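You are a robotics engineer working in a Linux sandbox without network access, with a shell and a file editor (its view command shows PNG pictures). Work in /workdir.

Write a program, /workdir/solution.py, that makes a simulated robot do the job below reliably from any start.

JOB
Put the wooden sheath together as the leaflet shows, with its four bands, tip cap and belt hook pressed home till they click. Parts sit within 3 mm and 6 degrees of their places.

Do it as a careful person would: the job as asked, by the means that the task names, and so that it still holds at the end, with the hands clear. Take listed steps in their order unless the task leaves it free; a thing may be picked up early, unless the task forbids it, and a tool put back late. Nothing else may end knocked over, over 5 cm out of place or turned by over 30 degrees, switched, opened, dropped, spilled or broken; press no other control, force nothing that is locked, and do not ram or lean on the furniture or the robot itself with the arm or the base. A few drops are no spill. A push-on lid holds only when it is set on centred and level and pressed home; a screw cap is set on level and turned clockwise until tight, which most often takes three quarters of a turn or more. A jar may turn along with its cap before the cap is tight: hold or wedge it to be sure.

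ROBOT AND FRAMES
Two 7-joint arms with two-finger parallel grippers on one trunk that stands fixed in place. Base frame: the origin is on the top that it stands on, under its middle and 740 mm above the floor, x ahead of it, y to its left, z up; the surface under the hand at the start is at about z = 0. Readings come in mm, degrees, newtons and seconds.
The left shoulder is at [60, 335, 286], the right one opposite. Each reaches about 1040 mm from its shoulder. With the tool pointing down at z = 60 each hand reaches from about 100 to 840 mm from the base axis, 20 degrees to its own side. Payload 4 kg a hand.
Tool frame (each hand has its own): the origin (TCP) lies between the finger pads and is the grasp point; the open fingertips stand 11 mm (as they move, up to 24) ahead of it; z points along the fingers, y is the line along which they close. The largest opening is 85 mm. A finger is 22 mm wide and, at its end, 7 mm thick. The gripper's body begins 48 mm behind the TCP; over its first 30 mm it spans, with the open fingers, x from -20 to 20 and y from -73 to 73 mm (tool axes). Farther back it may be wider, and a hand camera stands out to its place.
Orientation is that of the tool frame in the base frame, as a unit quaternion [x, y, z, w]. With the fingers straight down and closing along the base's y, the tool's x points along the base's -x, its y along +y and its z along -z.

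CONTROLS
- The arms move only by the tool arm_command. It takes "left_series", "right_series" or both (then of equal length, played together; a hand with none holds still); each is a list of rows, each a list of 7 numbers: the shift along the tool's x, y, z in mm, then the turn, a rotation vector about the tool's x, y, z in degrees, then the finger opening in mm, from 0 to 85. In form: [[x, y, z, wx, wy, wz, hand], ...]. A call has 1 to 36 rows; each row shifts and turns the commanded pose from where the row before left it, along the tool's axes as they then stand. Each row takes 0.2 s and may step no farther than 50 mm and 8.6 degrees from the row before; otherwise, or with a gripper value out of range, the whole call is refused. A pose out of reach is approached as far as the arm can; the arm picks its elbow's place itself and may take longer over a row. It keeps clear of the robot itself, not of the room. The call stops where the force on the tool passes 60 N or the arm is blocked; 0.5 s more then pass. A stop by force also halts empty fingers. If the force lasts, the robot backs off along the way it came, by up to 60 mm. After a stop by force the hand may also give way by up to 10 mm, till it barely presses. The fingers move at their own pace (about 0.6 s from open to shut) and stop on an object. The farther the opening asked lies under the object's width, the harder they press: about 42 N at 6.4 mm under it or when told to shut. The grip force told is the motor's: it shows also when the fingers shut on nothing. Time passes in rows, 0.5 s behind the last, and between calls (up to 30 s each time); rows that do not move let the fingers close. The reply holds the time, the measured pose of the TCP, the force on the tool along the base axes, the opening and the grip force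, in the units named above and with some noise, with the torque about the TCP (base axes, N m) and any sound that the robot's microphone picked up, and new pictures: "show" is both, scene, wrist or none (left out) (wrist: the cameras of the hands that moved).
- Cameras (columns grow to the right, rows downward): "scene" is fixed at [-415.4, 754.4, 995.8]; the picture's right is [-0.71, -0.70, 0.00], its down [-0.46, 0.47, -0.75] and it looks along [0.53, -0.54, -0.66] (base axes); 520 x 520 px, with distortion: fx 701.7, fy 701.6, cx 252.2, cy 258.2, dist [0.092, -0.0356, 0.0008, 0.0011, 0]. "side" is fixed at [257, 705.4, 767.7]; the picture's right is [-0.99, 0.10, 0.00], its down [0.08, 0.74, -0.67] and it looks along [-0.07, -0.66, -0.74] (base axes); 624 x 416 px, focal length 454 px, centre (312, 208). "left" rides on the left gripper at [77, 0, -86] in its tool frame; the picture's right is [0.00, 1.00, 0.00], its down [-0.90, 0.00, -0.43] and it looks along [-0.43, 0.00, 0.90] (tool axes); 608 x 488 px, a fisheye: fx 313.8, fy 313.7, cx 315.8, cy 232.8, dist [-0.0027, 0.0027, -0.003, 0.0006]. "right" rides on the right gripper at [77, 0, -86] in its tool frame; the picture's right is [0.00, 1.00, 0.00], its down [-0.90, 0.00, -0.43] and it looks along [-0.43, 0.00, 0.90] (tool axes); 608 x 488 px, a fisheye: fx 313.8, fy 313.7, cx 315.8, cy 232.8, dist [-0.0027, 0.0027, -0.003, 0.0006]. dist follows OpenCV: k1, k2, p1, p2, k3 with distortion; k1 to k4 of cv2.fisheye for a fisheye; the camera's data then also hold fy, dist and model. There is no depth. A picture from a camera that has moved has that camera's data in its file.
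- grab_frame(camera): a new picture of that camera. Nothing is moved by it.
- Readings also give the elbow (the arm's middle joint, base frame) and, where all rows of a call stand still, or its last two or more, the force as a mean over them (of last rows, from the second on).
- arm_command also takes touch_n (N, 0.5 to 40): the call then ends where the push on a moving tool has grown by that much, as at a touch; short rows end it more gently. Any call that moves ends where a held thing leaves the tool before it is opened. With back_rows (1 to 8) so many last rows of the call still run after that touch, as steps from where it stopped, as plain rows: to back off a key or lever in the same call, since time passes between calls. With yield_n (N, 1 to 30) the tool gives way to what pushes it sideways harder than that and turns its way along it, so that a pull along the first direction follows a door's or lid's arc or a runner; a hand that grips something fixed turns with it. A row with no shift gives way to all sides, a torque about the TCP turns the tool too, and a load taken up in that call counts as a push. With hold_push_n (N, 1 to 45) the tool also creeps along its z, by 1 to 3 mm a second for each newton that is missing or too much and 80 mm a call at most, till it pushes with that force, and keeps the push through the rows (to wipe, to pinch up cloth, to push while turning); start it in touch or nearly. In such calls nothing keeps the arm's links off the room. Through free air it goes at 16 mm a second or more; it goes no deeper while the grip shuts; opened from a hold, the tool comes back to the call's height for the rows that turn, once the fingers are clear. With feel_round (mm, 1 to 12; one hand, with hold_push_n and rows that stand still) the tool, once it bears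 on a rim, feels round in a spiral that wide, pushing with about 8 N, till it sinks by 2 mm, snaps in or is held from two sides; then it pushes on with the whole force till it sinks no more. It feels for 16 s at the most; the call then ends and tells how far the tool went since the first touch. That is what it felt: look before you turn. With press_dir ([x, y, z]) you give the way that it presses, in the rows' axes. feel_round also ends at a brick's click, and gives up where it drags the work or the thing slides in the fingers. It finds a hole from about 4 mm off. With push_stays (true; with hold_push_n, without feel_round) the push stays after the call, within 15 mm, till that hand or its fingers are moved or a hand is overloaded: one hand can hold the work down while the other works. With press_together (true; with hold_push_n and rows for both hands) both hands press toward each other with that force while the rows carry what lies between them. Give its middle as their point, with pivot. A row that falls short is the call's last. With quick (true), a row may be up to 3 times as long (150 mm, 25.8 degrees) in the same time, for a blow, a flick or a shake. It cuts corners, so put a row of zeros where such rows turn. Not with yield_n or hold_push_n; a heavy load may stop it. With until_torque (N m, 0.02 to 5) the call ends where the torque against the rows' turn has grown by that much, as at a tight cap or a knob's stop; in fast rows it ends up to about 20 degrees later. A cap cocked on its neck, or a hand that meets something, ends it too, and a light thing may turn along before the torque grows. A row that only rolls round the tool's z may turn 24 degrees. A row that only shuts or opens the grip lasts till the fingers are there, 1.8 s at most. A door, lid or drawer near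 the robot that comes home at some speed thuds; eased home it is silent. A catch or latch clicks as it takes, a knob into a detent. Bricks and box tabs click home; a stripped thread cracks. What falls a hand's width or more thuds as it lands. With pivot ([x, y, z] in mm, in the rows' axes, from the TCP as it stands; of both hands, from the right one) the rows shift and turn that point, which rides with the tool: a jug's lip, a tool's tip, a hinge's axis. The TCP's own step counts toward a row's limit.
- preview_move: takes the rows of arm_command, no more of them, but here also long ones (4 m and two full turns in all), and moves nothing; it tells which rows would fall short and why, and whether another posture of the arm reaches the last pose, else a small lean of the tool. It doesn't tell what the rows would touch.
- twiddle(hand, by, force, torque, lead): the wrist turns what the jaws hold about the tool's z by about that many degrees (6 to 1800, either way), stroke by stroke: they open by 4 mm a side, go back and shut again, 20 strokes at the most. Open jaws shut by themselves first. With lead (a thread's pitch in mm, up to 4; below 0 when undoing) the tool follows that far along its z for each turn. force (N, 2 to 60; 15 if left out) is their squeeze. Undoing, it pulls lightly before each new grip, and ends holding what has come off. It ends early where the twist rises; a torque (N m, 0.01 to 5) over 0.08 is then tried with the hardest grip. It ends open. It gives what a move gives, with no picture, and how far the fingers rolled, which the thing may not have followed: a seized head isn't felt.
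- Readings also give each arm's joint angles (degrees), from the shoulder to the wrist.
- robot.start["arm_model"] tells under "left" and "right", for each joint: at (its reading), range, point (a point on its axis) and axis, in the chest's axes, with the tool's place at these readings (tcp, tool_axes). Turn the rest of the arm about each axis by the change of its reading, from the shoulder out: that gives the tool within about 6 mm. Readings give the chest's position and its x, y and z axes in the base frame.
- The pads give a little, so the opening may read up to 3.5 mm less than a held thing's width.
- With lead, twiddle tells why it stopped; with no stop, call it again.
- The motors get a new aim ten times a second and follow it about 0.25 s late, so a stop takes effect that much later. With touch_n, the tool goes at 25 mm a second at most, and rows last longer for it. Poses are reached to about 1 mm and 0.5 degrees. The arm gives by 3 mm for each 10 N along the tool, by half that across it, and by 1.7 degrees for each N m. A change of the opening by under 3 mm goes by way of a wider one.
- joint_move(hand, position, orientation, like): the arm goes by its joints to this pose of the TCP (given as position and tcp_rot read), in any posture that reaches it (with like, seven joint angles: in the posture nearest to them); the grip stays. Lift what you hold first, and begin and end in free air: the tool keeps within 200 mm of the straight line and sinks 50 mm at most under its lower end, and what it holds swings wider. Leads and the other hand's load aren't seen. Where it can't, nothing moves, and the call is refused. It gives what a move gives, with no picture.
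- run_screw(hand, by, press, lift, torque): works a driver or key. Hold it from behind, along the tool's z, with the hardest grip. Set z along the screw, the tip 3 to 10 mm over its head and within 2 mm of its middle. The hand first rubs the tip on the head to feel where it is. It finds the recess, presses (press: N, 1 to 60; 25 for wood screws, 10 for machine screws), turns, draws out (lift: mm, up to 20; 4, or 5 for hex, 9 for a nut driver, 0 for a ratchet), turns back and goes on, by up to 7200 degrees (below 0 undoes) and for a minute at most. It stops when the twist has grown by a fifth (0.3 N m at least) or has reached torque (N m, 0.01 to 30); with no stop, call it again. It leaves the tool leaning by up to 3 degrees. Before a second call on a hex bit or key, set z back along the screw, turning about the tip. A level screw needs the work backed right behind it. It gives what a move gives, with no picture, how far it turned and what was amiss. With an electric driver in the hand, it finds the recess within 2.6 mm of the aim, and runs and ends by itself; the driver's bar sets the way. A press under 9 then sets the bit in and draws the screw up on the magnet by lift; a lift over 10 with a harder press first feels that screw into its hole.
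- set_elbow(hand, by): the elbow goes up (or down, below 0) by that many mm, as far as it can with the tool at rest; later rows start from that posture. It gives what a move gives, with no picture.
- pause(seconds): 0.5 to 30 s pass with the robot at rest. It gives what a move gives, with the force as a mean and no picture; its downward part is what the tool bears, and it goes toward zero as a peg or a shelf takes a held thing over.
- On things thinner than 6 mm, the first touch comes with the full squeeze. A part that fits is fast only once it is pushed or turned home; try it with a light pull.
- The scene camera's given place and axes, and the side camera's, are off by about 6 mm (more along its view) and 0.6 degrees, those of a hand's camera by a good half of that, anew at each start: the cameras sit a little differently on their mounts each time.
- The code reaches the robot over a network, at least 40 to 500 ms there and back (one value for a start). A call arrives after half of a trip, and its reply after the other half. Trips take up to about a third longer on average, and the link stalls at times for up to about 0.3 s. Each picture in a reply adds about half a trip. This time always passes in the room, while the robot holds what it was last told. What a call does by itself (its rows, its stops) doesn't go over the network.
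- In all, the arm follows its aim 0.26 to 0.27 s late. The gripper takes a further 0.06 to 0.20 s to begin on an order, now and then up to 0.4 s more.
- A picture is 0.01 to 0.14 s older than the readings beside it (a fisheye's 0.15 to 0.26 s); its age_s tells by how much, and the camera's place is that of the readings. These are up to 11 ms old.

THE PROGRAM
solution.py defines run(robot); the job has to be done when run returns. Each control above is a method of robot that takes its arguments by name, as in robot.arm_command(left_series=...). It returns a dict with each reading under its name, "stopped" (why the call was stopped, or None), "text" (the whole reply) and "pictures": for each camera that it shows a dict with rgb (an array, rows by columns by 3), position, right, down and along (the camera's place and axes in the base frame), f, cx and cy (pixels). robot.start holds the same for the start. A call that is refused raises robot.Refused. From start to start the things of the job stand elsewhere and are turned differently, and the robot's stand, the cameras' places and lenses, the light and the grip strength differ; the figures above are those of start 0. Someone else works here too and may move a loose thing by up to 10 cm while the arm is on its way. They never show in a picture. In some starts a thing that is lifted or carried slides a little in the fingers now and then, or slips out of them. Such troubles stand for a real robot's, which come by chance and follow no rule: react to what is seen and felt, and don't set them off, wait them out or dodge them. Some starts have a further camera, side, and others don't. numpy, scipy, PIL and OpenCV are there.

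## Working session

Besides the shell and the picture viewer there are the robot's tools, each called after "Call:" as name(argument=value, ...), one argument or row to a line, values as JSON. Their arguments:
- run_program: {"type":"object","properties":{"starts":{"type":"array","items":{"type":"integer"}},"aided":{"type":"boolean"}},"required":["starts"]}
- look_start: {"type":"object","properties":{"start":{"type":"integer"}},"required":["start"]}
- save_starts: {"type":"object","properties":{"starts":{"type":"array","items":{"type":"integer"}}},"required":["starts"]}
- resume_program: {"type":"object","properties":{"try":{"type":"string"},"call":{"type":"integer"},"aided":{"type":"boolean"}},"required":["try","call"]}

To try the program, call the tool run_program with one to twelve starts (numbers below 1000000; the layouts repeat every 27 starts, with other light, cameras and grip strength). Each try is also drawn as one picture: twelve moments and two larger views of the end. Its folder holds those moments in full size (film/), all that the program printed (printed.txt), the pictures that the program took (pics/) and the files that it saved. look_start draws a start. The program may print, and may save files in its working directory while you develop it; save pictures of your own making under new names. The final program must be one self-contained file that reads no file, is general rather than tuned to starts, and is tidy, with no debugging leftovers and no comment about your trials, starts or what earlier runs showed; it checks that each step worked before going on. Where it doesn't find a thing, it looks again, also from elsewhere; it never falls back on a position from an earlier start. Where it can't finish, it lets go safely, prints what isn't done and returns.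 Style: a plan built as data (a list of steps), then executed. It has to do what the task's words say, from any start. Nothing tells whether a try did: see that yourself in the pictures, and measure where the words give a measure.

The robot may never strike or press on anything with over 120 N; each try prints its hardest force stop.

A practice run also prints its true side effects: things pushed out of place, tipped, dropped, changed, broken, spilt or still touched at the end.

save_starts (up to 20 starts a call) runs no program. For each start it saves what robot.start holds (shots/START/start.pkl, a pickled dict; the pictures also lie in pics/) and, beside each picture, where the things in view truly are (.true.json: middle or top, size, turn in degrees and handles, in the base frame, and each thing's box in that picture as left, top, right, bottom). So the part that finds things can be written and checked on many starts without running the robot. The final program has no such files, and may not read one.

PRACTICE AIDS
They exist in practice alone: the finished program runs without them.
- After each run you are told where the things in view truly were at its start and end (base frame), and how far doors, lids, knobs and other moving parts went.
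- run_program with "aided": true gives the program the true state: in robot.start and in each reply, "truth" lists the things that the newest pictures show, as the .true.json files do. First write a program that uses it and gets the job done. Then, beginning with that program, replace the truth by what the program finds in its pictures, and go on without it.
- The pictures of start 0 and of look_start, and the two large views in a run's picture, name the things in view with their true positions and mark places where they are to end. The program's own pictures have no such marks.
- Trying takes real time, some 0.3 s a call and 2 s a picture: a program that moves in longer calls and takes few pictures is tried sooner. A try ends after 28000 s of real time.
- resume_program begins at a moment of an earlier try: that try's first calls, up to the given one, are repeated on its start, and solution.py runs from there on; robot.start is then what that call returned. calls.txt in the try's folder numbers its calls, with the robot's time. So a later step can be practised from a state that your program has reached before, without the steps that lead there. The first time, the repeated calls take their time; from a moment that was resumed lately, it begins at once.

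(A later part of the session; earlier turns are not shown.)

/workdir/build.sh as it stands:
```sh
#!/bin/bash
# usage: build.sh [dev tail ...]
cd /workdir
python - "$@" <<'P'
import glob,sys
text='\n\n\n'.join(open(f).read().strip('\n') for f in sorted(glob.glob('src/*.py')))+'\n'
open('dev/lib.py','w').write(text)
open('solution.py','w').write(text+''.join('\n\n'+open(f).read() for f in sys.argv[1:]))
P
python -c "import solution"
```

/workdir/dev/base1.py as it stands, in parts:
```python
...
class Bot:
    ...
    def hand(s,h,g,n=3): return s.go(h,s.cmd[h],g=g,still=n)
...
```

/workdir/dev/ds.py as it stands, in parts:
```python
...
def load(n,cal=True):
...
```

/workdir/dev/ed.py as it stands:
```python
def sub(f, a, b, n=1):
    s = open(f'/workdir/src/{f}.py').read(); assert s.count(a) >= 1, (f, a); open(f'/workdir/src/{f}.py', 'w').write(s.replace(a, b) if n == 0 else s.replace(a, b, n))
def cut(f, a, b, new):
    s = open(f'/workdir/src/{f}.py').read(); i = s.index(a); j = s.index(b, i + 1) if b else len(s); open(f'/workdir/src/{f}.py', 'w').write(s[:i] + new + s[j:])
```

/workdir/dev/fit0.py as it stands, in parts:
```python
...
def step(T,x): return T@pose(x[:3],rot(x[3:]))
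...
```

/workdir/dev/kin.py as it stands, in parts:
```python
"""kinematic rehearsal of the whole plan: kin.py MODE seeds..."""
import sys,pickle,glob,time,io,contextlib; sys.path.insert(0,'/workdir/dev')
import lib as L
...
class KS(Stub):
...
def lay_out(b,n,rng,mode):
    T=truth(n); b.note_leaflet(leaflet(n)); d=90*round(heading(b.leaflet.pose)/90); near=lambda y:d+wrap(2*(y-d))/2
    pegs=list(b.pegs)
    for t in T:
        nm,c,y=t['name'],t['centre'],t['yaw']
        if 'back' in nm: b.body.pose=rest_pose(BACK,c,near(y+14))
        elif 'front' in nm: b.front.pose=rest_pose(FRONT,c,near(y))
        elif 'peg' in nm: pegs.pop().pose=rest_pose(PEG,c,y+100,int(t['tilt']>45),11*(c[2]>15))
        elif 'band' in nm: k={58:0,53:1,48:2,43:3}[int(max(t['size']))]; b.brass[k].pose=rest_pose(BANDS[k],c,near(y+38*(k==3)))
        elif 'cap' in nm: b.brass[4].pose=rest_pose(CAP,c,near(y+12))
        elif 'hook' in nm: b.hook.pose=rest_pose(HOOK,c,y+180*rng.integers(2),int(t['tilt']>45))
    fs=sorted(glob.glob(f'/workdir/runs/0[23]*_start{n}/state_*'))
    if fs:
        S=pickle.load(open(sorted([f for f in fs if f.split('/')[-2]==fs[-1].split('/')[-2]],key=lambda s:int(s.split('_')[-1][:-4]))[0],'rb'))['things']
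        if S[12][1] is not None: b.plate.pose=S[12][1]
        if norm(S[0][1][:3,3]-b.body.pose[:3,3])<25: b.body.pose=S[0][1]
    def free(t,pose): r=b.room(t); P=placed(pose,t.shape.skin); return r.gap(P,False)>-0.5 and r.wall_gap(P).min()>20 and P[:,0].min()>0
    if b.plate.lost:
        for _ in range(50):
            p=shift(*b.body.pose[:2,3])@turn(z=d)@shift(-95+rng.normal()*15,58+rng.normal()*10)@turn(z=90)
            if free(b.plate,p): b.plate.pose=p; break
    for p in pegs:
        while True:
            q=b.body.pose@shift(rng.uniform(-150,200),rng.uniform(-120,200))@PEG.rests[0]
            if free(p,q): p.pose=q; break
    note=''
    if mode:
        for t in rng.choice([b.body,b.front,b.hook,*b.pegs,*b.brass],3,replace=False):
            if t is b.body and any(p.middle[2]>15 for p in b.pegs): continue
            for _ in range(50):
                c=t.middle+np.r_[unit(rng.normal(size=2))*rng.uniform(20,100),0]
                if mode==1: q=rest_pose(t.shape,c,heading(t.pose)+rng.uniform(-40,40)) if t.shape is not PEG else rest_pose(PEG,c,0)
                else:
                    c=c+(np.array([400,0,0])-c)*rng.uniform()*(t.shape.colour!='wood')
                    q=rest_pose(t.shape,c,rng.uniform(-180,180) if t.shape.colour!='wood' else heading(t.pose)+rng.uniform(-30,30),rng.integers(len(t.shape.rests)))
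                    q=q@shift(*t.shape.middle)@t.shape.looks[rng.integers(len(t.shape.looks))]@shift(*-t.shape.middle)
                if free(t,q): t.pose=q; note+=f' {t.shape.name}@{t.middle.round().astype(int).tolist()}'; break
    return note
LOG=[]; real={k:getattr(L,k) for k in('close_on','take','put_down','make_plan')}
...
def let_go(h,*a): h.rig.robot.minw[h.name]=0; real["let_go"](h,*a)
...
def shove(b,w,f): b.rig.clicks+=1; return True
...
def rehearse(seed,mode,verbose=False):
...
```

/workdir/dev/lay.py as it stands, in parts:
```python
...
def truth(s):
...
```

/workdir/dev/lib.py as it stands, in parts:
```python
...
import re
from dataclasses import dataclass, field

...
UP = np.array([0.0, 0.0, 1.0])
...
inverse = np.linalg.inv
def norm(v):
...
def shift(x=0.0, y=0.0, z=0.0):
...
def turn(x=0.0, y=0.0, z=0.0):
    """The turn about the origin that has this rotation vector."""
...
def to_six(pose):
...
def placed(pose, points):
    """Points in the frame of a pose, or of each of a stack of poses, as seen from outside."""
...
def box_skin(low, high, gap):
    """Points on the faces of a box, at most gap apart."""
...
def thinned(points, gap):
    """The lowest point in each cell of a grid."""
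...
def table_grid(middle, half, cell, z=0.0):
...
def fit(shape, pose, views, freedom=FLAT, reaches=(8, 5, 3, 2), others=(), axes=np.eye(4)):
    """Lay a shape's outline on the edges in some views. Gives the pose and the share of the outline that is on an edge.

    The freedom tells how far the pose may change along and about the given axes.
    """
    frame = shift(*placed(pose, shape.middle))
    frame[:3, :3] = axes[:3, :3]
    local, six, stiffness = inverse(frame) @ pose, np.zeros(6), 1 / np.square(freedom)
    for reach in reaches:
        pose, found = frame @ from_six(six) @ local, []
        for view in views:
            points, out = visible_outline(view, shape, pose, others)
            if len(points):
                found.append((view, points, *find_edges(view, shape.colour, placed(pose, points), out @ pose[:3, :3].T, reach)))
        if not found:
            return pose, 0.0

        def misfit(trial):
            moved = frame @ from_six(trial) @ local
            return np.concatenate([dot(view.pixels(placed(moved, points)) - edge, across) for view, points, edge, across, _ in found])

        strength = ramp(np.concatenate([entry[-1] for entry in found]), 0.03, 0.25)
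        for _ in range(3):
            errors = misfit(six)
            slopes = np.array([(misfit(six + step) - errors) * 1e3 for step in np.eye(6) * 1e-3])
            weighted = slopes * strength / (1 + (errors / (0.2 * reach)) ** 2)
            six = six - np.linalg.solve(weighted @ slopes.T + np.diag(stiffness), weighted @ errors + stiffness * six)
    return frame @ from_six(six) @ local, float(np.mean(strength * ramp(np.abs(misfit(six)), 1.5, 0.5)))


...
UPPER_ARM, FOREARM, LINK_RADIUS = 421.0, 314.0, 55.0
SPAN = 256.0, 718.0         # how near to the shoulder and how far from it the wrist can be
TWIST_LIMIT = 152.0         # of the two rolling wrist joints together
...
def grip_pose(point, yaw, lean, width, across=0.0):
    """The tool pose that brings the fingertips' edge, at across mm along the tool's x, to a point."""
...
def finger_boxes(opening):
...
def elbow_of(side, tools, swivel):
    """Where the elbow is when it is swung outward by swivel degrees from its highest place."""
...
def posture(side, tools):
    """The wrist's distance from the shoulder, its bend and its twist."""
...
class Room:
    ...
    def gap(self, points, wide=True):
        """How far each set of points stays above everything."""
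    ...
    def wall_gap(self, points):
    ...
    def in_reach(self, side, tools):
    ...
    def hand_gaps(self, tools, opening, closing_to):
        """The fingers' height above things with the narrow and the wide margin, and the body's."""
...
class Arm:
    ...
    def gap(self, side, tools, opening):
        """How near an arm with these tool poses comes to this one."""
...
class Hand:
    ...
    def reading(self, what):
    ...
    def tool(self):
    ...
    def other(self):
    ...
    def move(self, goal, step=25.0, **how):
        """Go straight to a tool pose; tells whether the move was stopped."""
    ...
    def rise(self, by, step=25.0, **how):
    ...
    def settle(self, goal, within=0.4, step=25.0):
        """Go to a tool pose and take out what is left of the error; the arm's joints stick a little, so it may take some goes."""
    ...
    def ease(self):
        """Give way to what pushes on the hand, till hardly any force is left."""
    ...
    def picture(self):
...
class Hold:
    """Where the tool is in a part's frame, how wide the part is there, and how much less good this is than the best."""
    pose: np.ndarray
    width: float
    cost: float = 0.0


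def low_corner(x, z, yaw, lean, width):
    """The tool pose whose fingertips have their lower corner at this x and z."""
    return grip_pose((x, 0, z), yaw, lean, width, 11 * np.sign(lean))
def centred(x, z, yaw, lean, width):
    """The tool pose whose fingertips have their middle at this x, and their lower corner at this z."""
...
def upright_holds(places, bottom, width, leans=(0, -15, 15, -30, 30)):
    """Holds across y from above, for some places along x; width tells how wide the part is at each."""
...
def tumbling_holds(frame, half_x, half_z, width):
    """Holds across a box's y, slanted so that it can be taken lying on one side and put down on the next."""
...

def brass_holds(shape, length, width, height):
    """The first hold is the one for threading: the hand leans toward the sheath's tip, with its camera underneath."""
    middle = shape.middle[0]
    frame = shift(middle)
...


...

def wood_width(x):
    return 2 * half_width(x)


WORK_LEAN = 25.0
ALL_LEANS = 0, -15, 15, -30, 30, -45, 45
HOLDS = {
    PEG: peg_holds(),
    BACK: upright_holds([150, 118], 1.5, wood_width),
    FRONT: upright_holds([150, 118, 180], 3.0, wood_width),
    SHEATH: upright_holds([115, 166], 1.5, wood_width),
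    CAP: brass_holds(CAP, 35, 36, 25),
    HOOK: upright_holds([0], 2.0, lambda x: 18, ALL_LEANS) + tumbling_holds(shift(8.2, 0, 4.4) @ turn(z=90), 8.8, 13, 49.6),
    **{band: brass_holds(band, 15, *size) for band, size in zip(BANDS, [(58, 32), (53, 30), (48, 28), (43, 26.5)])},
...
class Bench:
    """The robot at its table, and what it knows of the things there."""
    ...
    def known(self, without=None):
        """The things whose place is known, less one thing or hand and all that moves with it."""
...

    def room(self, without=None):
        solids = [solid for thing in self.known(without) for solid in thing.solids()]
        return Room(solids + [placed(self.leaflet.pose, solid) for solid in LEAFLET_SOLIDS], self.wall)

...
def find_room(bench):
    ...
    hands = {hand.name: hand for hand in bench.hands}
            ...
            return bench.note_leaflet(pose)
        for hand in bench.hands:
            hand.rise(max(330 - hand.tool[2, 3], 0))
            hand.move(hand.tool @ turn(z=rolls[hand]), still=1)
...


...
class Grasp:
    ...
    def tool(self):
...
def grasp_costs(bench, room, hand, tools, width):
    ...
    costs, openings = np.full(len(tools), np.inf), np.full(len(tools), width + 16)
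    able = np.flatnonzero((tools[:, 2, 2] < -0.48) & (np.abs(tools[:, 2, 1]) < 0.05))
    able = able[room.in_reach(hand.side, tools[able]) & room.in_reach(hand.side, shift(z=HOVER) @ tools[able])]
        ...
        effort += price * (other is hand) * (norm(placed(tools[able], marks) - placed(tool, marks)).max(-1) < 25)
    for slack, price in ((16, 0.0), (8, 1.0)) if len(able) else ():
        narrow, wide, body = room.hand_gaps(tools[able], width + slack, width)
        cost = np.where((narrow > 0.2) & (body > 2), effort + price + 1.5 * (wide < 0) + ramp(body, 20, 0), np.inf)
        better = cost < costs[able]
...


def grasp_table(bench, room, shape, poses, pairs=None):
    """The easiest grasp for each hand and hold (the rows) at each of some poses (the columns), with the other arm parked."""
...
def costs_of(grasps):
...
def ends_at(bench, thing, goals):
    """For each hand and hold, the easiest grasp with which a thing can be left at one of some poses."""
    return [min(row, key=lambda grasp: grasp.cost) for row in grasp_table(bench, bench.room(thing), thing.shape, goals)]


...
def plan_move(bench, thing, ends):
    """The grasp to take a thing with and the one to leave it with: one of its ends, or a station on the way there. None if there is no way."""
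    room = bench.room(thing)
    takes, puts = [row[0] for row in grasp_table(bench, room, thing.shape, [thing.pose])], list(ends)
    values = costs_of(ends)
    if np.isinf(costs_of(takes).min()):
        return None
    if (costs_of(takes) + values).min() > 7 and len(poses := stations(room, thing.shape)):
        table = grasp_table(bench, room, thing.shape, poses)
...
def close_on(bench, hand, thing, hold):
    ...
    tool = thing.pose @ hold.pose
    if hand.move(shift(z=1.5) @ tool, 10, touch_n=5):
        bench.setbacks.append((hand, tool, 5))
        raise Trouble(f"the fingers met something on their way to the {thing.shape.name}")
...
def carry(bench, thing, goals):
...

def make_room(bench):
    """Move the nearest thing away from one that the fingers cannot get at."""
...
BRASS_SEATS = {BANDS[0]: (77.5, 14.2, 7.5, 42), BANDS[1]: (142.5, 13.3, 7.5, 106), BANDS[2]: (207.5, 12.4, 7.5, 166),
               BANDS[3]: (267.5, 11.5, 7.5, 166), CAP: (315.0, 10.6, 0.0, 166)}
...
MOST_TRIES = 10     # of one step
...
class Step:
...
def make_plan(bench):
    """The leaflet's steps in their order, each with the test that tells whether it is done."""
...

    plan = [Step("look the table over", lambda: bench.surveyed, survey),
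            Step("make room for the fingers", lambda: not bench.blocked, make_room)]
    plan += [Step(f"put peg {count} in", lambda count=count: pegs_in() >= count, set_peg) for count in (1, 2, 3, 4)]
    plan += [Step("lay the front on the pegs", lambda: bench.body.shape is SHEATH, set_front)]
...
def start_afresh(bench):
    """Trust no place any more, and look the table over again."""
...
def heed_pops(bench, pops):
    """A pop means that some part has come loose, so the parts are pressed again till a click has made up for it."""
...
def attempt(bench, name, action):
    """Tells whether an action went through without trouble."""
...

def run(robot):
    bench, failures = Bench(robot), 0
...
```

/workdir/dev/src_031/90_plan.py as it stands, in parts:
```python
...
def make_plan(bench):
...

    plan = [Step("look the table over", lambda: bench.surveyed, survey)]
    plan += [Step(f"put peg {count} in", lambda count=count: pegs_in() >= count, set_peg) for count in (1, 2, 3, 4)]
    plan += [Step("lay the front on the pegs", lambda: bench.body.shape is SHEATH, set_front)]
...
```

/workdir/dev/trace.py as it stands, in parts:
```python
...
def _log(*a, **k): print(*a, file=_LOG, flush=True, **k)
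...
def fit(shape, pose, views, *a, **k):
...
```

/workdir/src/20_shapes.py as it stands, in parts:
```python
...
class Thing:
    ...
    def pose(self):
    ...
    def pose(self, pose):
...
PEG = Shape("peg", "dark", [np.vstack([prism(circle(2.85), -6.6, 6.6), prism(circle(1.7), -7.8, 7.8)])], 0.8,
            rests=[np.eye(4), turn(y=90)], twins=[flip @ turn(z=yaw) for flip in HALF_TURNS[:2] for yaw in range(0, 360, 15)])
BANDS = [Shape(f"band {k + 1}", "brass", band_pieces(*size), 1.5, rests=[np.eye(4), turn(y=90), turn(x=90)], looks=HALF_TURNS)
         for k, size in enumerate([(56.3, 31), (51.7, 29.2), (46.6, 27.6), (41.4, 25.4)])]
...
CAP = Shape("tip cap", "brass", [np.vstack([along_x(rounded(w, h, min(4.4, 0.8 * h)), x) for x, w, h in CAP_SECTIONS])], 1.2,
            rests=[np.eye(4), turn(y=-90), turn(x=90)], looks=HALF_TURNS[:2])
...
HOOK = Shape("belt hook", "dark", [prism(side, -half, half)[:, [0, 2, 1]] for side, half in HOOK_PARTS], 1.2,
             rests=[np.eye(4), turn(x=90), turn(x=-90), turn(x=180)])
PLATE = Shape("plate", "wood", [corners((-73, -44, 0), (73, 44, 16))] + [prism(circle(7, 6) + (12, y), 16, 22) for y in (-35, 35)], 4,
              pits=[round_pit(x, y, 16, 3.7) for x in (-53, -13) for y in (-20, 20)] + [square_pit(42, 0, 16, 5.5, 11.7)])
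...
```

```bash
cd /workdir/dev && cat > z2.py <<'E'
from ed import *
sub('55_holds','''    cost: float = 0.0


def low_corner''','''    cost: float = 0.0
    rough: bool = False         # good for moving the part, but not for fitting it


def low_corner''')
cut('55_holds','def brass_holds','def wood_width','''def endwise_holds(frame, length, x, z):
    """Holds by a part's two ends, for where there is no room beside it."""
    return [Hold(frame @ turn(z=quarter) @ centred(x, z, yaw, lean, length), length, 3.0)
            for quarter in (90, -90) for yaw, lean in ((180, 30), (180, 45), (0, -30), (0, -45))]


def brass_holds(shape, length, width, height):
    """The first hold is the one for threading: the hand leans toward the sheath's tip, with its camera underneath."""
    middle = shape.middle[0]
    frame = shift(middle)
    holds = ([Hold(frame @ centred(min(3, 15 - middle), 2.2 - height / 2, 180, WORK_LEAN, width), width)]
             + upright_holds([middle], 3 - height / 2, lambda x: width, ALL_LEANS)
             + tumbling_holds(frame, length / 2, height / 2, width)[:4]
             + tumbling_holds(frame @ turn(x=90), length / 2, width / 2, height)[:4]
             + endwise_holds(frame, length, *((-2, 1.8 - height / 2) if shape is CAP else (width / 2 - 8, height / 2 - 16))))
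    every_way = [Hold(look @ hold.pose, hold.width, hold.cost) for look in shape.looks for hold in holds]
    return [every_way[i] for i in sorted(np.unique([hold.pose.round(2) + 0.0 for hold in every_way], axis=0, return_index=True)[1])]


def peg_holds():
    """For a standing peg, also hard by a wall; for one that lies and is to be stood up; and for one that lies and is only to be moved."""
    lying = turn(y=-90)
    by_the_edge = [grip_pose((0, 0, 1.5), 0, 0, 6, across) for across in (8.5, -8.5)]
    return ([Hold(grip_pose((0, 0, 1.5), 0, 0, 6, 6.5), 6)]
            + [Hold(low_corner(-np.sign(lean) * inward, z, 0, lean, 6), 6, abs(lean) / 25 + 0.5 * (lean < 0) + (size > 30) + z - 0.6)
               for size, inward, z in ((15, 4.0, 0.6), (30, 2.5, 0.6), (45, 0.0, 0.6), (45, 0.0, 2.4)) for lean in (size, -size)]
            + [Hold(pose, 6, 1.0) for pose in by_the_edge]
            + [Hold(shift(z=3) @ turn(x=roll) @ shift(z=-1.5) @ pose, 6.5, 4.0, True) for pose in by_the_edge for roll in (25, -25)]
            + [Hold(lying @ low_corner(4.6, -2.4, 0, -60, 6), 6, 1.0), Hold(lying @ centred(5, -2.3, 0, 0, 6), 6, 0.5)]
            + [Hold(lying @ low_corner(-lean / 20, -2.4, 0, lean, 6), 6, 2.0) for lean in (-30, 30)])


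''')
sub('70_handling','(np.abs(tools[:, 2, 1]) < 0.05))','(np.abs(tools[:, 2, 1]) < 0.45))')
sub('70_handling','''    return [min(row, key=lambda grasp: grasp.cost) for row in grasp_table(bench, bench.room(thing), thing.shape, goals)]''',
'''    ends = [min(row, key=lambda grasp: grasp.cost) for row in grasp_table(bench, bench.room(thing), thing.shape, goals)]
    return [replace(end, cost=np.inf) if end.hold.rough else end for end in ends]''')
sub('00_head','dataclass, field','dataclass, replace')
sub('70_handling','''    if hand.move(shift(z=1.5) @ tool, 10, touch_n=5):
        bench.setbacks''','''    if hand.move(shift(z=16) @ tool, 10, touch_n=5) or hand.settle(shift(z=15) @ tool, 1.0) or hand.move(shift(z=1.5) @ tool, 5, touch_n=5):
        bench.setbacks''')
cut('70_handling','def make_room',None,'''def places_apart(bench, thing, other, distance):
    """The nearest free poses for a thing that are at least this far from another thing."""
    room, steps, skin = bench.room(thing), table_grid((0, 0), 180, 15).reshape(-1, 3), thinned(thing.shape.skin, 8)
    poses = np.array([shift(*step + thing.middle) @ turn(z=yaw) @ shift(*-thing.middle) @ thing.pose for step in steps for yaw in (0, -20, 20)])
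    skins = placed(poses, skin)
    free = (room.gap(skins) > -0.5) & (room.wall_gap(skins).min(1) > 100) & (norm(skins - other.middle).min(1) > distance)
    effort = norm(skins - placed(thing.pose, skin)).max(1) + 0.6 * norm(skins.mean(1) - (400, 0, 0))
    return poses[free][np.argsort(effort[free])[:12]]


def make_room(bench):
    """Move the nearest thing that can be moved away from one that the fingers cannot get at."""
    gaps = {thing: norm(placed(thing.pose, thing.shape.skin) - bench.blocked.middle).min()
            for thing in bench.known(bench.blocked) if not thing.carrier and thing is not bench.plate}
    for thing in sorted(gaps, key=gaps.get):
        if gaps[thing] < 70 and len(goals := places_apart(bench, thing, bench.blocked, max(gaps[thing] + 25, 50))):
            if plan_move(bench, thing, ends_at(bench, thing, goals)):
                return carry(bench, thing, goals)
''')
sub('90_plan','''    plan = [Step("look the table over", lambda: bench.surveyed, survey),
            Step("make room for the fingers", lambda: not bench.blocked, make_room)]
''','''    plan = [Step("look the table over", lambda: bench.surveyed, survey)]
''')
cut('90_plan','def run(robot)','    for hand in bench.hands:\n        hand.rise(max(150','''def recover(bench, failures):
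    """Get ready to try a step again, after so many failures in a row."""
    if not attempt(bench, "free the hands", free_hands):
        attempt(bench, "free the hands", free_hands)
    if bench.blocked and not attempt(bench, "make room", make_room):
        attempt(bench, "free the hands", free_hands)
    bench.blocked = None
    if failures % 3 == 0:
        start_afresh(bench)


def run(robot):
    bench, failures = Bench(robot), 0
    plan = make_plan(bench)
    while (step := next((step for step in plan if not step.done()), None)) and step.tries < MOST_TRIES:
        step.tries, pops = step.tries + 1, bench.rig.pops
        failures = 0 if attempt(bench, step.name, step.action) else failures + 1
        if failures:
            recover(bench, failures)
        heed_pops(bench, pops)
''')
E
python z2.py && python - <<'E'
import re
s=open('/workdir/dev/kin.py').read()
i=s.index("    if b.plate.lost:"); j=s.index("    for p in pegs:")
s=s[:i]+'''    PY={0:390,2:390,3:390,10:390,23:390,13:340,22:340,4:290,5:290,19:290,21:290,24:290,15:240,25:240,18:240,7:190,17:190}
    b.plate.pose=shift(272.4,PY[n]) if n in PY else shift(109.8,-27.7)@turn(z=90) if n in (8,11,20) else shift(890.7,27.7)@turn(z=-90)
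'''+s[j:]
open('/workdir/dev/kin.py','w').write(s)
s=open('/workdir/dev/k3.py').read().replace('<0.05','<0.45'); open('/workdir/dev/k3.py','w').write(s)
E
cd /workdir && ./build.sh && cd dev && export OMP_NUM_THREADS=1 && (python kin.py 0 $(seq 0 2 26) > /tmp/k0.txt 2>&1 & python kin.py 0 $(seq 1 2 26) > /tmp/k1.txt 2>&1; wait); sort -n /tmp/k0.txt /tmp/k1.txt | cut -c1-220
```

```text
0 0 OK  48s rows 2360 takes 6 1 1 7 1 2 2 2 2 1 worst 1.2 ['put peg 4 in: no way was found to move the peg'] 
1 1 OK  16s rows 2099 takes 4 0 1 7 1 1 1 1 2 1 worst 2.3 [] 
2 2 OK  28s rows 2104 takes 5 0 1 7 1 2 2 1 1 1 worst 2.6 [] 
3 3 OK  23s rows 2105 takes 4 0 1 7 1 2 2 1 2 1 worst 1.6 [] 
4 4 OK  25s rows 2153 takes 4 0 1 7 2 2 2 2 1 1 worst 1.6 [] 
5 5 OK  17s rows 1995 takes 4 0 1 7 1 2 1 2 1 1 worst 1.0 [] 
6 6 OK  35s rows 2392 takes 5 1 1 7 1 2 2 2 2 1 worst 1.4 ['put peg 4 in: no way was found to move the peg'] 
7 7 FAIL 7s rows 316 takes 1 0 0 0 0 0 0 0 0 0 worst 0.4 ['put peg 2 in: no way was found to move the peg', 'Not done: put peg 2 in, put peg 3 in, put peg 4 in, lay the '] 
8 8 OK  31s rows 2282 takes 4 0 1 7 2 2 2 2 2 1 worst 2.6 [] 
9 9 OK  29s rows 2250 takes 5 1 1 7 1 1 1 1 2 1 worst 2.3 ['put peg 4 in: no way was found to move the peg'] 
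10 10 OK  29s rows 2292 takes 4 0 1 7 1 2 2 2 2 2 worst 1.1 [] 
11 11 OK  17s rows 1917 takes 4 0 1 7 2 1 1 1 2 1 worst 1.4 [] 
12 12 OK  18s rows 2237 takes 4 0 1 7 2 2 2 1 1 1 worst 1.8 [] 
13 13 OK  20s rows 2002 takes 4 0 1 7 1 2 2 2 1 1 worst 1.5 [] 
14 14 FAIL 4s rows 255 takes 1 0 0 0 0 0 0 0 0 0 worst 0.0 ['put peg 2 in: no way was found to move the peg', 'Not done: put peg 2 in, put peg 3 in, put peg 4 in, lay the '] 
15 15 OK  23s rows 2138 takes 4 0 1 7 1 2 2 2 1 1 worst 2.1 [] 
16 16 FAIL 3s rows 303 takes 2 0 0 0 0 0 0 0 0 0 worst 0.5 ['put peg 3 in: no way was found to move the peg', 'Not done: put peg 3 in, put peg 4 in, lay the front on the p'] 
17 17 OK  19s rows 1975 takes 4 0 1 7 2 2 1 1 1 1 worst 1.2 [] 
18 18 OK  29s rows 2097 takes 5 1 1 7 1 2 2 1 1 1 worst 2.1 ['put peg 4 in: no way was found to move the peg'] 
19 19 OK  16s rows 1881 takes 4 0 1 7 1 2 1 2 1 1 worst 1.0 [] 
20 20 OK  25s rows 2096 takes 4 0 1 7 2 2 1 2 2 1 worst 3.3 [] 
21 21 OK  21s rows 2187 takes 4 0 1 7 1 2 2 2 2 1 worst 1.8 [] 
22 22 OK  19s rows 1983 takes 4 0 1 7 1 2 2 2 1 1 worst 0.7 [] 
23 23 OK  18s rows 2123 takes 4 0 1 7 1 2 2 1 2 1 worst 0.8 [] 
24 24 OK  23s rows 2146 takes 4 0 1 7 2 2 2 2 1 1 worst 2.5 [] 
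25 25 OK  17s rows 1941 takes 4 0 1 7 1 2 2 1 1 1 worst 1.8 [] 
26 26 OK  18s rows 2096 takes 4 0 1 7 1 2 2 1 1 1 worst 2.5 [] 
```

```bash
cd /workdir/dev && export OMP_NUM_THREADS=1 && python k3.py 0 7 14 16 2>&1 | cut -c1-220
```

```text
7
   peg [334.  150.    7.8] heading 17 local [-73.4 159.1   7.8] ends 8.042232954308616e-10 setbacks 0
      left 432 span ok 352 (111-633) reach 300 fingers 0 body 289 reach&fingers 0 all 0 table 0
      right 432 span ok 383 (291-857) reach 331 fingers 0 body 289 reach&fingers 0 all 0 table 0
14
   peg [890.  107.    7.8] heading 122 local [-75.3   7.    7.8] ends 2.111274824161471e-06 setbacks 0
      left 432 span ok 48 (582-1159) reach 27 fingers 9 body 397 reach&fingers 0 all 0 table 0
      right 432 span ok 12 (660-1238) reach 6 fingers 9 body 397 reach&fingers 0 all 0 table 0
16
   peg [943.   36.    7.8] heading -145 local [-106.    47.2    7.8] ends 0.8500000453368513 setbacks 0
      left 432 span ok 16 (654-1229) reach 8 fingers 23 body 401 reach&fingers 0 all 0 table 0
      right 432 span ok 6 (677-1255) reach 3 fingers 23 body 401 reach&fingers 0 all 0 table 0
```

```bash
cd /workdir/dev && cat > z3.py <<'E'
from kin import *
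plate=shift(890.7,27.7)@turn(z=-90); S=[placed(plate,p) for p in PLATE.pieces]
H=[ConvexHull(s).equations for s in S]
def clearance(P): return min((P@h[:,:3].T+h[:,3]).max(1).min() for h in H)
peg=np.array([943,36,7.8])
for lean in (35,40,45,50):
  for yaw in (0,-5,-10,-15,-20):
    row=[]
    for z0 in (2.4,3.4,4.4):
        T=shift(*peg)@turn(z=yaw)@L.low_corner(0,z0,0,lean,6)
        P=placed(T,np.vstack([box_skin(*b,1.0) for w in (14,6) for b in finger_boxes(w)]))
        row.append(clearance(P))
    print(lean,yaw,np.array(row),[round(float(v)) for v in posture(1,T)], round(float(posture(1,shift(z=45)@T)[0])))
E
python z3.py; cd /workdir; ls shots/16/pics; python - <<'E'
from PIL import Image
import json
for f in ('000_scene','000_side','000_left'):
    try:
        T=json.load(open(f'/workdir/shots/16/pics/{f}.true.json'))['things']
        print(f,[(t['name'],t['centre'],t['box']) for t in T if 'peg' in t['name']])
    except Exception as e: print(e)
E
```

```text
35 0 [2.1 2.3 2.6] [762, 59, -168] 764
35 -5 [0.9 1.5 1.7] [756, 57, -171] 758
35 -10 [-0.1  0.4  0.8] [753, 56, -174] 754
35 -15 [-1.1 -0.6 -0. ] [750, 56, -178] 752
35 -20 [-0.9 -0.7 -0.6] [750, 55, 179] 752
40 0 [1.  1.5 1.7] [740, 53, -169] 741
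40 -5 [-0.1  0.5  0.9] [734, 48, -171] 735
40 -10 [-1.1 -0.5  0.2] [729, 42, -174] 730
40 -15 [-1.3 -1.1 -0.8] [727, 39, -177] 728
40 -20 [-1.2 -0.9 -0.8] [726, 39, 179] 727
45 0 [-0.1  0.5  0.8] [721, 36, -167] 720
45 -5 [-1.1 -0.4  0.1] [713, 30, -170] 713
45 -10 [-1.9 -1.3 -0.6] [708, 26, -174] 708
45 -15 [-1.7 -1.5 -1.3] [705, 24, -177] 705
45 -20 [-1.6 -1.1 -1. ] [705, 23, 179] 704
50 0 [-1.  -0.5 -0.2] [703, 27, -166] 701
50 -5 [-2.  -1.2 -0.8] [695, 21, -170] 693
50 -10 [-2.3 -2.  -1.4] [690, 16, -173] 688
50 -15 [-2.1 -1.8 -1.5] [686, 12, -177] 685
50 -20 [-1.9 -1.4 -1.3] [686, 11, 179] 684
000_left.json
000_left.png
000_left.true.json
000_right.json
000_right.png
000_right.true.json
000_scene.json
000_scene.png
000_scene.true.json
000_side.json
000_side.png
000_side.true.json
'box'
'box'
'box'
```

```bash
cd /workdir && python - <<'E'
import pickle,numpy as np
s=pickle.load(open('shots/16/start.pkl','rb'))
m=s['arm_model']['left']
print(m if not isinstance(m,dict) else m.keys())
for k,v in (m.items() if isinstance(m,dict) else enumerate(m)):
    if isinstance(v,list) and isinstance(v[0],dict):
        for j in v: print(j)
    else: print(k,v)
E
grep -h "preview" runs/0[23]*/trace.txt | cut -c1-170 | sort | uniq -c | sort -rn | head -20
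```

```text
dict_keys(['at', 'range', 'point', 'axis', 'slides', 'tcp', 'tool_axes'])
at [136.6, -51.21, 82.26, 97.92, 50.57, 91.02, 122.38]
range [[-175.0, 175.0], [-126.0, 126.0], [-175.0, 175.0], [2.0, 145.0], [-175.0, 175.0], [-117.0, 117.0], [-175.0, 175.0]]
point [[60.0, 330.0, -128.3], [63.7, 326.1, 0.0], [187.2, 434.1, 131.8], [302.9, 544.7, 268.6], [411.1, 366.7, 277.2], [467.7, 277.1, 279.1], [467.5, 277.0, 111.6]]
axis [[0.0, 0.0, -1.0], [0.6871, -0.7265, 0.0], [0.5663, 0.5356, 0.6265], [0.5436, 0.3287, -0.7723], [0.5357, -0.8442, 0.0177], [0.8444, 0.5357, -0.0001], [-0.0001, -0.0001, -1.0]]
slides [False, False, False, False, False, False, False]
tcp [467.5, 277.0, -30.4]
tool_axes [[-1.0, -0.0003, 0.0001], [-0.0003, 1.0, -0.0001], [-0.0001, -0.0001, -1.0]]
```

```bash
cd /workdir/dev && cat > z2.py <<'E'
from ed import *
sub('50_arms','SPAN = 256.0, 718.0 ','SPAN = 256.0, 726.0 ')
sub('55_holds','(45, 0.0, 2.4))','(45, 0.0, 3.0))')
sub('55_holds','shift(z=3) @ turn(x=roll) @ shift(z=-1.5) @ pose, 6.5, 4.0, True) for pose in by_the_edge for roll in (25, -25)]','shift(z=4) @ turn(x=roll) @ shift(z=-1.5) @ pose, 6.5, 6.0, True) for pose in by_the_edge for roll in (35, -35)]')
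sub('70_handling','(np.abs(tools[:, 2, 1]) < 0.45))','(np.abs(tools[:, 2, 1]) < 0.6))')
sub('40_finding','''    local, six, stiffness = inverse(frame) @ pose, np.zeros(6), 1 / np.square(freedom)
''','''    local, six, stiffness = inverse(frame) @ pose, np.zeros(6), 1 / np.square(freedom)
    stiffness[5] += 1e6 * (shape is PEG and abs(pose[2, 2]) > 0.99)       # a standing peg has no heading
''')
sub('60_bench','''    def room(self, without=None):
        solids = [solid for thing in self.known(without) for solid in thing.solids()]
''','''    def room(self, without=None, graze=0.0):
        """What the hands have to keep clear of; the plate is fixed, so they may be let graze it by some mm."""
        solids = [solid - graze * UP * (thing is self.plate) for thing in self.known(without) for solid in thing.solids()]
''')
sub('70_handling','''    takes, puts = [row[0] for row in grasp_table(bench, room, thing.shape, [thing.pose])], list(ends)
    values = costs_of(ends)
    if np.isinf(costs_of(takes).min()):
        return None
''','''    for graze in (0, 2, 4):
        takes = [row[0] for row in grasp_table(bench, bench.room(thing, graze), thing.shape, [thing.pose])]
        if np.isfinite(costs_of(takes).min()):
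            break
    else:
        return None
    puts, values = list(ends), costs_of(ends)
''')
E
python z2.py; sed -i 's/b.plate.pose=shift(272.4,PY\[n\])/b.plate.pose=shift(272.4-50*(n==7),PY[n])/; s/t.shape is not PEG else rest_pose(PEG,c,0)/t.shape is not PEG else rest_pose(PEG,c,0)/; s/rest_pose(PEG,c,y+100,int/rest_pose(PEG,c,(y+100)*(t["tilt"]>45),int/' kin.py; sed -i 's/<0.45/<0.6/' k3.py; cd .. && ./build.sh && cd dev && cat > z4.py <<'E'
from kin import *
for s in sys.argv[2:]:
    rehearse(int(s),int(sys.argv[1]))
    for n,g in LOG:
        if g.cost>1.7: print('    ',n,g.hand.name,g.tool[:3,3],'wrist dir',-g.tool[:3,2]*10,'roll',round(g.tool[2,1],2),'w',g.hold.width,'open',g.opening,'cost',round(g.cost,1),np.round(posture(g.hand.side,g.tool)))
E
export OMP_NUM_THREADS=1; (python z4.py 0 7 14 16 2 >/tmp/k0.txt 2>&1 & python z4.py 0 8 20 24 3 15 >/tmp/k1.txt 2>&1; wait); cat /tmp/k0.txt /tmp/k1.txt | cut -c1-200
```

```text
7 7 OK  27s rows 2397 takes 4 0 1 7 2 2 2 2 2 1 worst 2.3 [] 
     peg right [260.  249.5  33.4] wrist dir [-0. -0. 10.] roll 0.0 w 6 open 22 cost 2.3 [620.  57.  19.]
     band 2 right [ 200.4 -336.1   39.9] wrist dir [ 5.  -0.3  8.7] roll 0.0 w 15 open 31 cost 1.8 [296.  37.  -2.]
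14 14 FAIL 35s rows 2208 takes 5 0 1 7 1 2 2 1 2 0 worst 4.6 ['put the belt hook in: no way was found to move the belt hook', 'Not done: put the belt hook in, press the belt hook home, ch'] 
     peg left [882.3 121.3  31.5] wrist dir [-5.   2.9  8.2] roll 0.57 w 6.5 open 22.5 cost 4.6 [680.  32.  77.]
16 16 OK  29s rows 2131 takes 4 0 1 7 1 1 2 1 2 1 worst 5.2 [] 
     peg left [933.8  36.   35.6] wrist dir [-7.1  0.   7.1] roll 0.0 w 6 open 22 cost 5.2 [721.  36.  13.]
2 2 OK  20s rows 1970 takes 4 0 1 7 1 2 2 1 1 1 worst 2.5 [] 
     peg right [279.  332.5  33.4] wrist dir [-0. -0. 10.] roll 0.0 w 6 open 22 cost 2.5 [705.  75.  18.]
8 8 OK  29s rows 2282 takes 4 0 1 7 2 2 2 2 2 1 worst 2.6 [] 
     peg left [167.5 -47.   33.4] wrist dir [-0. -0. 10.] roll 0.0 w 6 open 22 cost 2.4 [ 401.   27. -106.]
     belt hook left [  56.2 -117.2   36.9] wrist dir [-4.8 -1.4  8.7] roll 0.0 w 18 open 34 cost 2.6 [518.  59. 114.]
20 20 OK  31s rows 2164 takes 4 0 1 7 2 2 2 2 2 1 worst 2.1 [] 
     peg left [167.5 -78.   33.4] wrist dir [-0. -0. 10.] roll 0.0 w 6 open 22 cost 2.1 [431.  31.  75.]
24 24 OK  28s rows 2150 takes 4 0 1 7 2 2 2 2 1 1 worst 2.5 [] 
     peg left [326.  231.5  33.4] wrist dir [-0. -0. 10.] roll 0.0 w 6 open 22 cost 2.5 [291.  13. -69.]
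3 3 OK  23s rows 2100 takes 4 0 1 7 1 2 2 1 2 1 worst 1.6 [] 
15 15 OK  25s rows 2140 takes 4 0 1 7 1 2 2 2 1 1 worst 2.1 [] 
     peg left [286.1 289.   34.7] wrist dir [ 0.2 -5.   8.7] roll -0.0 w 6 open 22 cost 2.1 [308.  36. -48.]
     band 2 left [ 190.2 -254.4   24.9] wrist dir [-0.5  2.5  9.7] roll 0.0 w 53 open 69 cost 2.1 [525.  26.  -0.]
     band 3 right [ 181.2 -393.7   36.6] wrist dir [ 6.7 -2.3  7.1] roll 0.0 w 15 open 31 cost 1.8 [354.  52.   3.]
```

```bash
cd /workdir/dev && cat > z2.py <<'E'
from ed import *
sub('70_handling','for slack, price in ((16, 0.0), (8, 1.0)) if len(able) else ():','for slack, price, if_close in ((16, 0.0, 3.0), (8, 1.0, 1.5)) if len(able) else ():')
sub('70_handling','effort + price + 1.5 * (wide < 0)','effort + price + if_close * (wide < 0)')
E
python z2.py; cd ..; ./build.sh; cd dev; export OMP_NUM_THREADS=1; python k3.py 0 14 2>&1 | cut -c1-220; python - <<'E'
from lay import truth
for n in range(27):
    print(n,[(t['centre'],t['yaw'],t['tilt'],t['size']) for t in truth(n) if 'hook' in t['name']])
E
```

```text
14
   belt hook [939. -61.  13.] heading 131 local [   3.  -351.8   11.2] ends 0.024043791299859313 setbacks 0
      left 18 span ok 0 (768-1186) reach 0 fingers 14 body 17 reach&fingers 0 all 0 table 0
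      right 18 span ok 1 (682-1185) reach 1 fingers 14 body 17 reach&fingers 0 all 0 table 0
0 [([436.0, 366.0, 14.0], 112.0, 0, [51.0, 18.0, 27.0])]
1 [([693.0, 246.0, 14.0], -134.0, 0, [51.0, 18.0, 27.0])]
2 [([369.0, 294.0, 14.0], 134.0, 0, [51.0, 18.0, 27.0])]
3 [([142.0, 98.0, 14.0], -153.0, 0, [51.0, 18.0, 27.0])]
4 [([140.0, 376.0, 14.0], -19.0, 0, [51.0, 18.0, 27.0])]
5 [([129.0, 121.0, 14.0], 150.0, 0, [51.0, 18.0, 27.0])]
6 [([640.0, 200.0, 14.0], 53.0, 0, [51.0, 18.0, 27.0])]
7 [([185.0, 295.0, 14.0], 37.0, 0, [51.0, 18.0, 27.0])]
8 [([57.0, -117.0, 14.0], 16.0, 0, [51.0, 18.0, 27.0])]
9 [([770.0, 276.0, 14.0], 2.0, 0, [51.0, 18.0, 27.0])]
10 [([263.0, 307.0, 9.0], -160.0, 90, [51.0, 18.0, 27.0])]
11 [([350.0, -242.0, 14.0], -68.0, 0, [51.0, 18.0, 27.0])]
12 [([666.0, 179.0, 14.0], 87.0, 0, [51.0, 18.0, 27.0])]
13 [([102.0, 240.0, 14.0], 101.0, 0, [51.0, 18.0, 27.0])]
14 [([939.0, -61.0, 14.0], 131.0, 0, [51.0, 18.0, 27.0])]
15 [([60.0, 85.0, 14.0], -149.0, 0, [51.0, 18.0, 27.0])]
16 [([608.0, 37.0, 14.0], 164.0, 0, [51.0, 18.0, 27.0])]
17 [([120.0, 145.0, 14.0], -37.0, 0, [51.0, 18.0, 27.0])]
18 [([126.0, 32.0, 14.0], 149.0, 0, [51.0, 18.0, 27.0])]
19 [([143.0, 222.0, 14.0], 57.0, 0, [51.0, 18.0, 27.0])]
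20 [([146.0, -152.0, 14.0], -82.0, 0, [51.0, 18.0, 27.0])]
21 [([117.0, -40.0, 14.0], -37.0, 0, [51.0, 18.0, 27.0])]
22 [([418.0, 361.0, 14.0], 65.0, 0, [51.0, 18.0, 27.0])]
23 [([163.0, 282.0, 14.0], -58.0, 0, [51.0, 18.0, 27.0])]
24 [([335.0, 380.0, 14.0], 170.0, 0, [51.0, 18.0, 27.0])]
25 [([261.0, 315.0, 14.0], 113.0, 0, [51.0, 18.0, 27.0])]
26 [([811.0, -26.0, 14.0], -4.0, 0, [51.0, 18.0, 27.0])]
```

```bash
cd /workdir/dev && cat > z2.py <<'E'
from ed import *
sub('55_holds','ALL_LEANS = 0, -15, 15, -30, 30, -45, 45','ALL_LEANS = 0, -15, 15, -30, 30, -45, 45, -60')
sub('55_holds','''    HOOK: upright_holds([0], 2.0, lambda x: 18, ALL_LEANS) + tumbling_holds(shift(8.2, 0, 4.4) @ turn(z=90), 8.8, 13, 49.6),''',
'''    HOOK: (upright_holds([0], 2.0, lambda x: 18, ALL_LEANS) + tumbling_holds(shift(*HOOK.middle) @ turn(z=90), 8.8, 13, 49.6)
           + endwise_holds(shift(*HOOK.middle), 49.6, -2, -10)),''')
sub('55_holds','centred(x, z, yaw, lean, length), length, 3.0)','centred(x, z, yaw, lean, length), length, 3.0, True)')
sub('55_holds','[Hold(look @ hold.pose, hold.width, hold.cost) for look','[replace(hold, pose=look @ hold.pose) for look')
E
python z2.py; cat > x3.py <<'E'
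def _torque_ease(h):
    for _ in range(5):
        h.move(h.tool, still=2); T = h.reading('ft_torque'); F = h.reading('mean force')
        if norm(T) < 0.05 and norm(F) < 1.5: return
        c = h.load.middle; T = T - np.cross(c - h.tool[:3, 3], F) / 1000
        h.move(shift(*0.5 * F) @ shift(*c) @ turn(*np.clip(5 * T, -1, 1)) @ shift(*-c) @ h.tool, 1.0, still=2)
def _snap_views(b):
    for h in b.hands: fit(h.load.shape, h.load.pose, [h.picture()], (0.5, 0.03, 0.1, 0.03, 1.0, 0.1), others=[h.other.load], axes=h.tool)
def push_home(b, w, f=push_home):
    part, rig = w.load, b.rig; clicks = rig.clicks
    f(b, w)
    if part.home or part.shape not in (BANDS[0], BANDS[3]): return
    _V[0] = 1; _log('  DIAG', to_six(inverse(b.body.pose) @ part.pose), 'holder T', w.other.reading('ft_torque') * 100, 'F', w.other.reading('force'))
    try:
        _snap_views(b)
        if shove(b, w, -3): shove(b, w, -9)
        for k, force in enumerate((9, 13, 18)):
            _torque_ease(w); shove(b, w, force)
            _log('  DIAG', to_six(inverse(b.body.pose) @ part.pose), 'holder T', w.other.reading('ft_torque') * 100, 'F', w.other.reading('force'))
            if rig.clicks > clicks: break
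        else:
            _snap_views(b); rig.clicks += 1; _HEARD.append('FAKE-' + part.shape.name)
    finally: _V[0] = 0
    x, z, _, _ = BRASS_SEATS[part.shape]
    w.ease(); let_go(w, w.width + 12, b.body); part.seat, part.clicked, part.home = shift(x, 0, z), True, True
E
cd ..; ./build.sh dev/trace.py dev/x3.py; cd dev;  export OMP_NUM_THREADS=1; python z4.py 0 14 16 | cut -c1-200; grep -n "_CAP = " trace.py
```

```text
14 14 FAIL 33s rows 2202 takes 5 0 1 7 1 2 2 1 2 0 worst 5.6 ['put the belt hook in: no way was found to move the belt hook', 'Not done: put the belt hook in, press the belt hook home, ch'] 
     peg left [876.2 115.5  31.5] wrist dir [-5.7  0.   8.2] roll -0.57 w 6.5 open 14.5 cost 5.6 [675.  31. -77.]
16 16 OK  26s rows 2131 takes 4 0 1 7 1 1 2 1 2 1 worst 6.2 [] 
     peg left [933.8  36.   35.6] wrist dir [-7.1  0.   7.1] roll 0.0 w 6 open 14 cost 6.2 [721.  36.  13.]
5:_T = [0]; _CAP = [6, 1700]
```

```bash
cd /workdir/dev; export OMP_NUM_THREADS=1; python k3.py 0 14 2>&1 | cut -c1-220; cat > z5.py <<'E'
from kin import *
b=Bench(KS(14)); lay_out(b,14,np.random.default_rng(14),0); t=b.hook; room=b.room(t); print(b.wall,HOOK.middle)
for hold in L.HOLDS[HOOK]:
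    T=t.pose@hold.pose
    for h in b.hands:
        p=posture(h.side,T)
        if p[0]<740 and T[2,2]<-0.48: print(h.name,hold.width,-T[:3,2]*10,np.round(p),round(float(posture(h.side,shift(z=45)@T)[0])),room.in_reach(h.side,T),np.array(room.hand_gaps(T,hold.width+8,hold.width)),room.wall_gap(elbow_of(h.side,T,22)))
E
python z5.py
```

```text
14
   belt hook [939. -61.  13.] heading 131 local [   3.  -351.8   11.2] ends 0.024043791299859313 setbacks 0
      left 28 span ok 0 (731-1238) reach 0 fingers 16 body 25 reach&fingers 0 all 0 table 0
      right 28 span ok 3 (682-1185) reach 2 fingers 16 body 25 reach&fingers 0 all 0 table 0
(array([-0., -1.,  0.]), 410.0) [8.1 0.  4.4]
left 18 [-5.7  6.5  5. ] [731.  34. -13.] 726 False [10.3  3.9  3.6] 649.8575823996272
right 49.6 [-6.4 -5.6  5.3] [682.  28.  18.] 677 True [ -14.5  -14.5 -136.4] 80.72598552437495
right 49.6 [-5.3 -4.6  7.1] [ 716.   37. -163.] 715 False [-13.  -13.  -36.3] 115.88055706916413
right 49.6 [-5.3 -4.6  7.1] [716.  37.  17.] 715 True [-13.  -13.  -36.3] 115.88055706916413
```

```bash
cd /workdir/dev && cat > z2.py <<'E'
from ed import *
sub('55_holds','''           + endwise_holds(shift(*HOOK.middle), 49.6, -2, -10)),''','''           + endwise_holds(shift(*HOOK.middle), 49.6, -2, -10)
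           + [Hold(centred(x, 3.0, yaw, -60, 18), 18, 4.0, True) for x, yaw in ((16, 0), (-8, 180))]),''')
E
python z2.py; cd ..; ./build.sh dev/trace.py dev/x3.py; cd dev;  export OMP_NUM_THREADS=1; python z5.py; python z4.py 0 14 | cut -c1-200
```

```text
(array([-0., -1.,  0.]), 410.0) [8.1 0.  4.4]
left 18 [-5.7  6.5  5. ] [731.  34. -13.] 726 False [10.3  3.9  3.6] 649.8575823996272
right 49.6 [-6.4 -5.6  5.3] [682.  28.  18.] 677 True [ -14.5  -14.5 -136.4] 80.72598552437495
right 49.6 [-5.3 -4.6  7.1] [ 716.   37. -163.] 715 False [-13.  -13.  -36.3] 115.88055706916413
right 49.6 [-5.3 -4.6  7.1] [716.  37.  17.] 715 True [-13.  -13.  -36.3] 115.88055706916413
left 18 [-5.7  6.5  5. ] [712.  31. -16.] 708 True [-1.4 -4.4 10.6] 675.2901541943479
14 14 OK  35s rows 2363 takes 5 0 1 7 1 2 2 1 2 2 worst 5.8 [] 
     peg left [876.2 115.5  31.5] wrist dir [-5.7  0.   8.2] roll -0.57 w 6.5 open 14.5 cost 5.6 [675.  31. -77.]
     belt hook left [920.2 -39.4  33.1] wrist dir [-5.7  6.5  5. ] roll 0.0 w 18 open 26 cost 5.8 [712.  31. -16.]
```

```bash
cd /workdir/dev && sed -i 's/centred(x, 3.0, yaw, -60, 18), 18, 4.0, True) for x, yaw in ((16, 0), (-8, 180))/centred(x, 6.0, yaw, -60, 18), 18, 4.0, True) for x, yaw in ((13, 0), (-8, 180))/' ../src/55_holds.py; cd ..; ./build.sh dev/trace.py dev/x3.py; cd dev;  export OMP_NUM_THREADS=1; python z5.py | tail -1; mkdir -p /tmp/bg && cp lib.py kin.py stub.py lay.py /tmp/bg/ && cd /tmp/bg && sed -i "s#sys.path.insert(0,'/workdir/dev')#sys.path.insert(0,'/tmp/bg')#" kin.py stub.py && (nohup python kin.py 1 $(seq 27 107) > /tmp/m1.txt 2>&1 &) ; (nohup python kin.py 2 $(seq 108 161) > /tmp/m2.txt 2>&1 &)
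```

```text
left 18 [-5.7  6.5  5. ] [714.  32. -16.] 710 True [ 1.6 -1.4 13.6] 672.7566471676123
```

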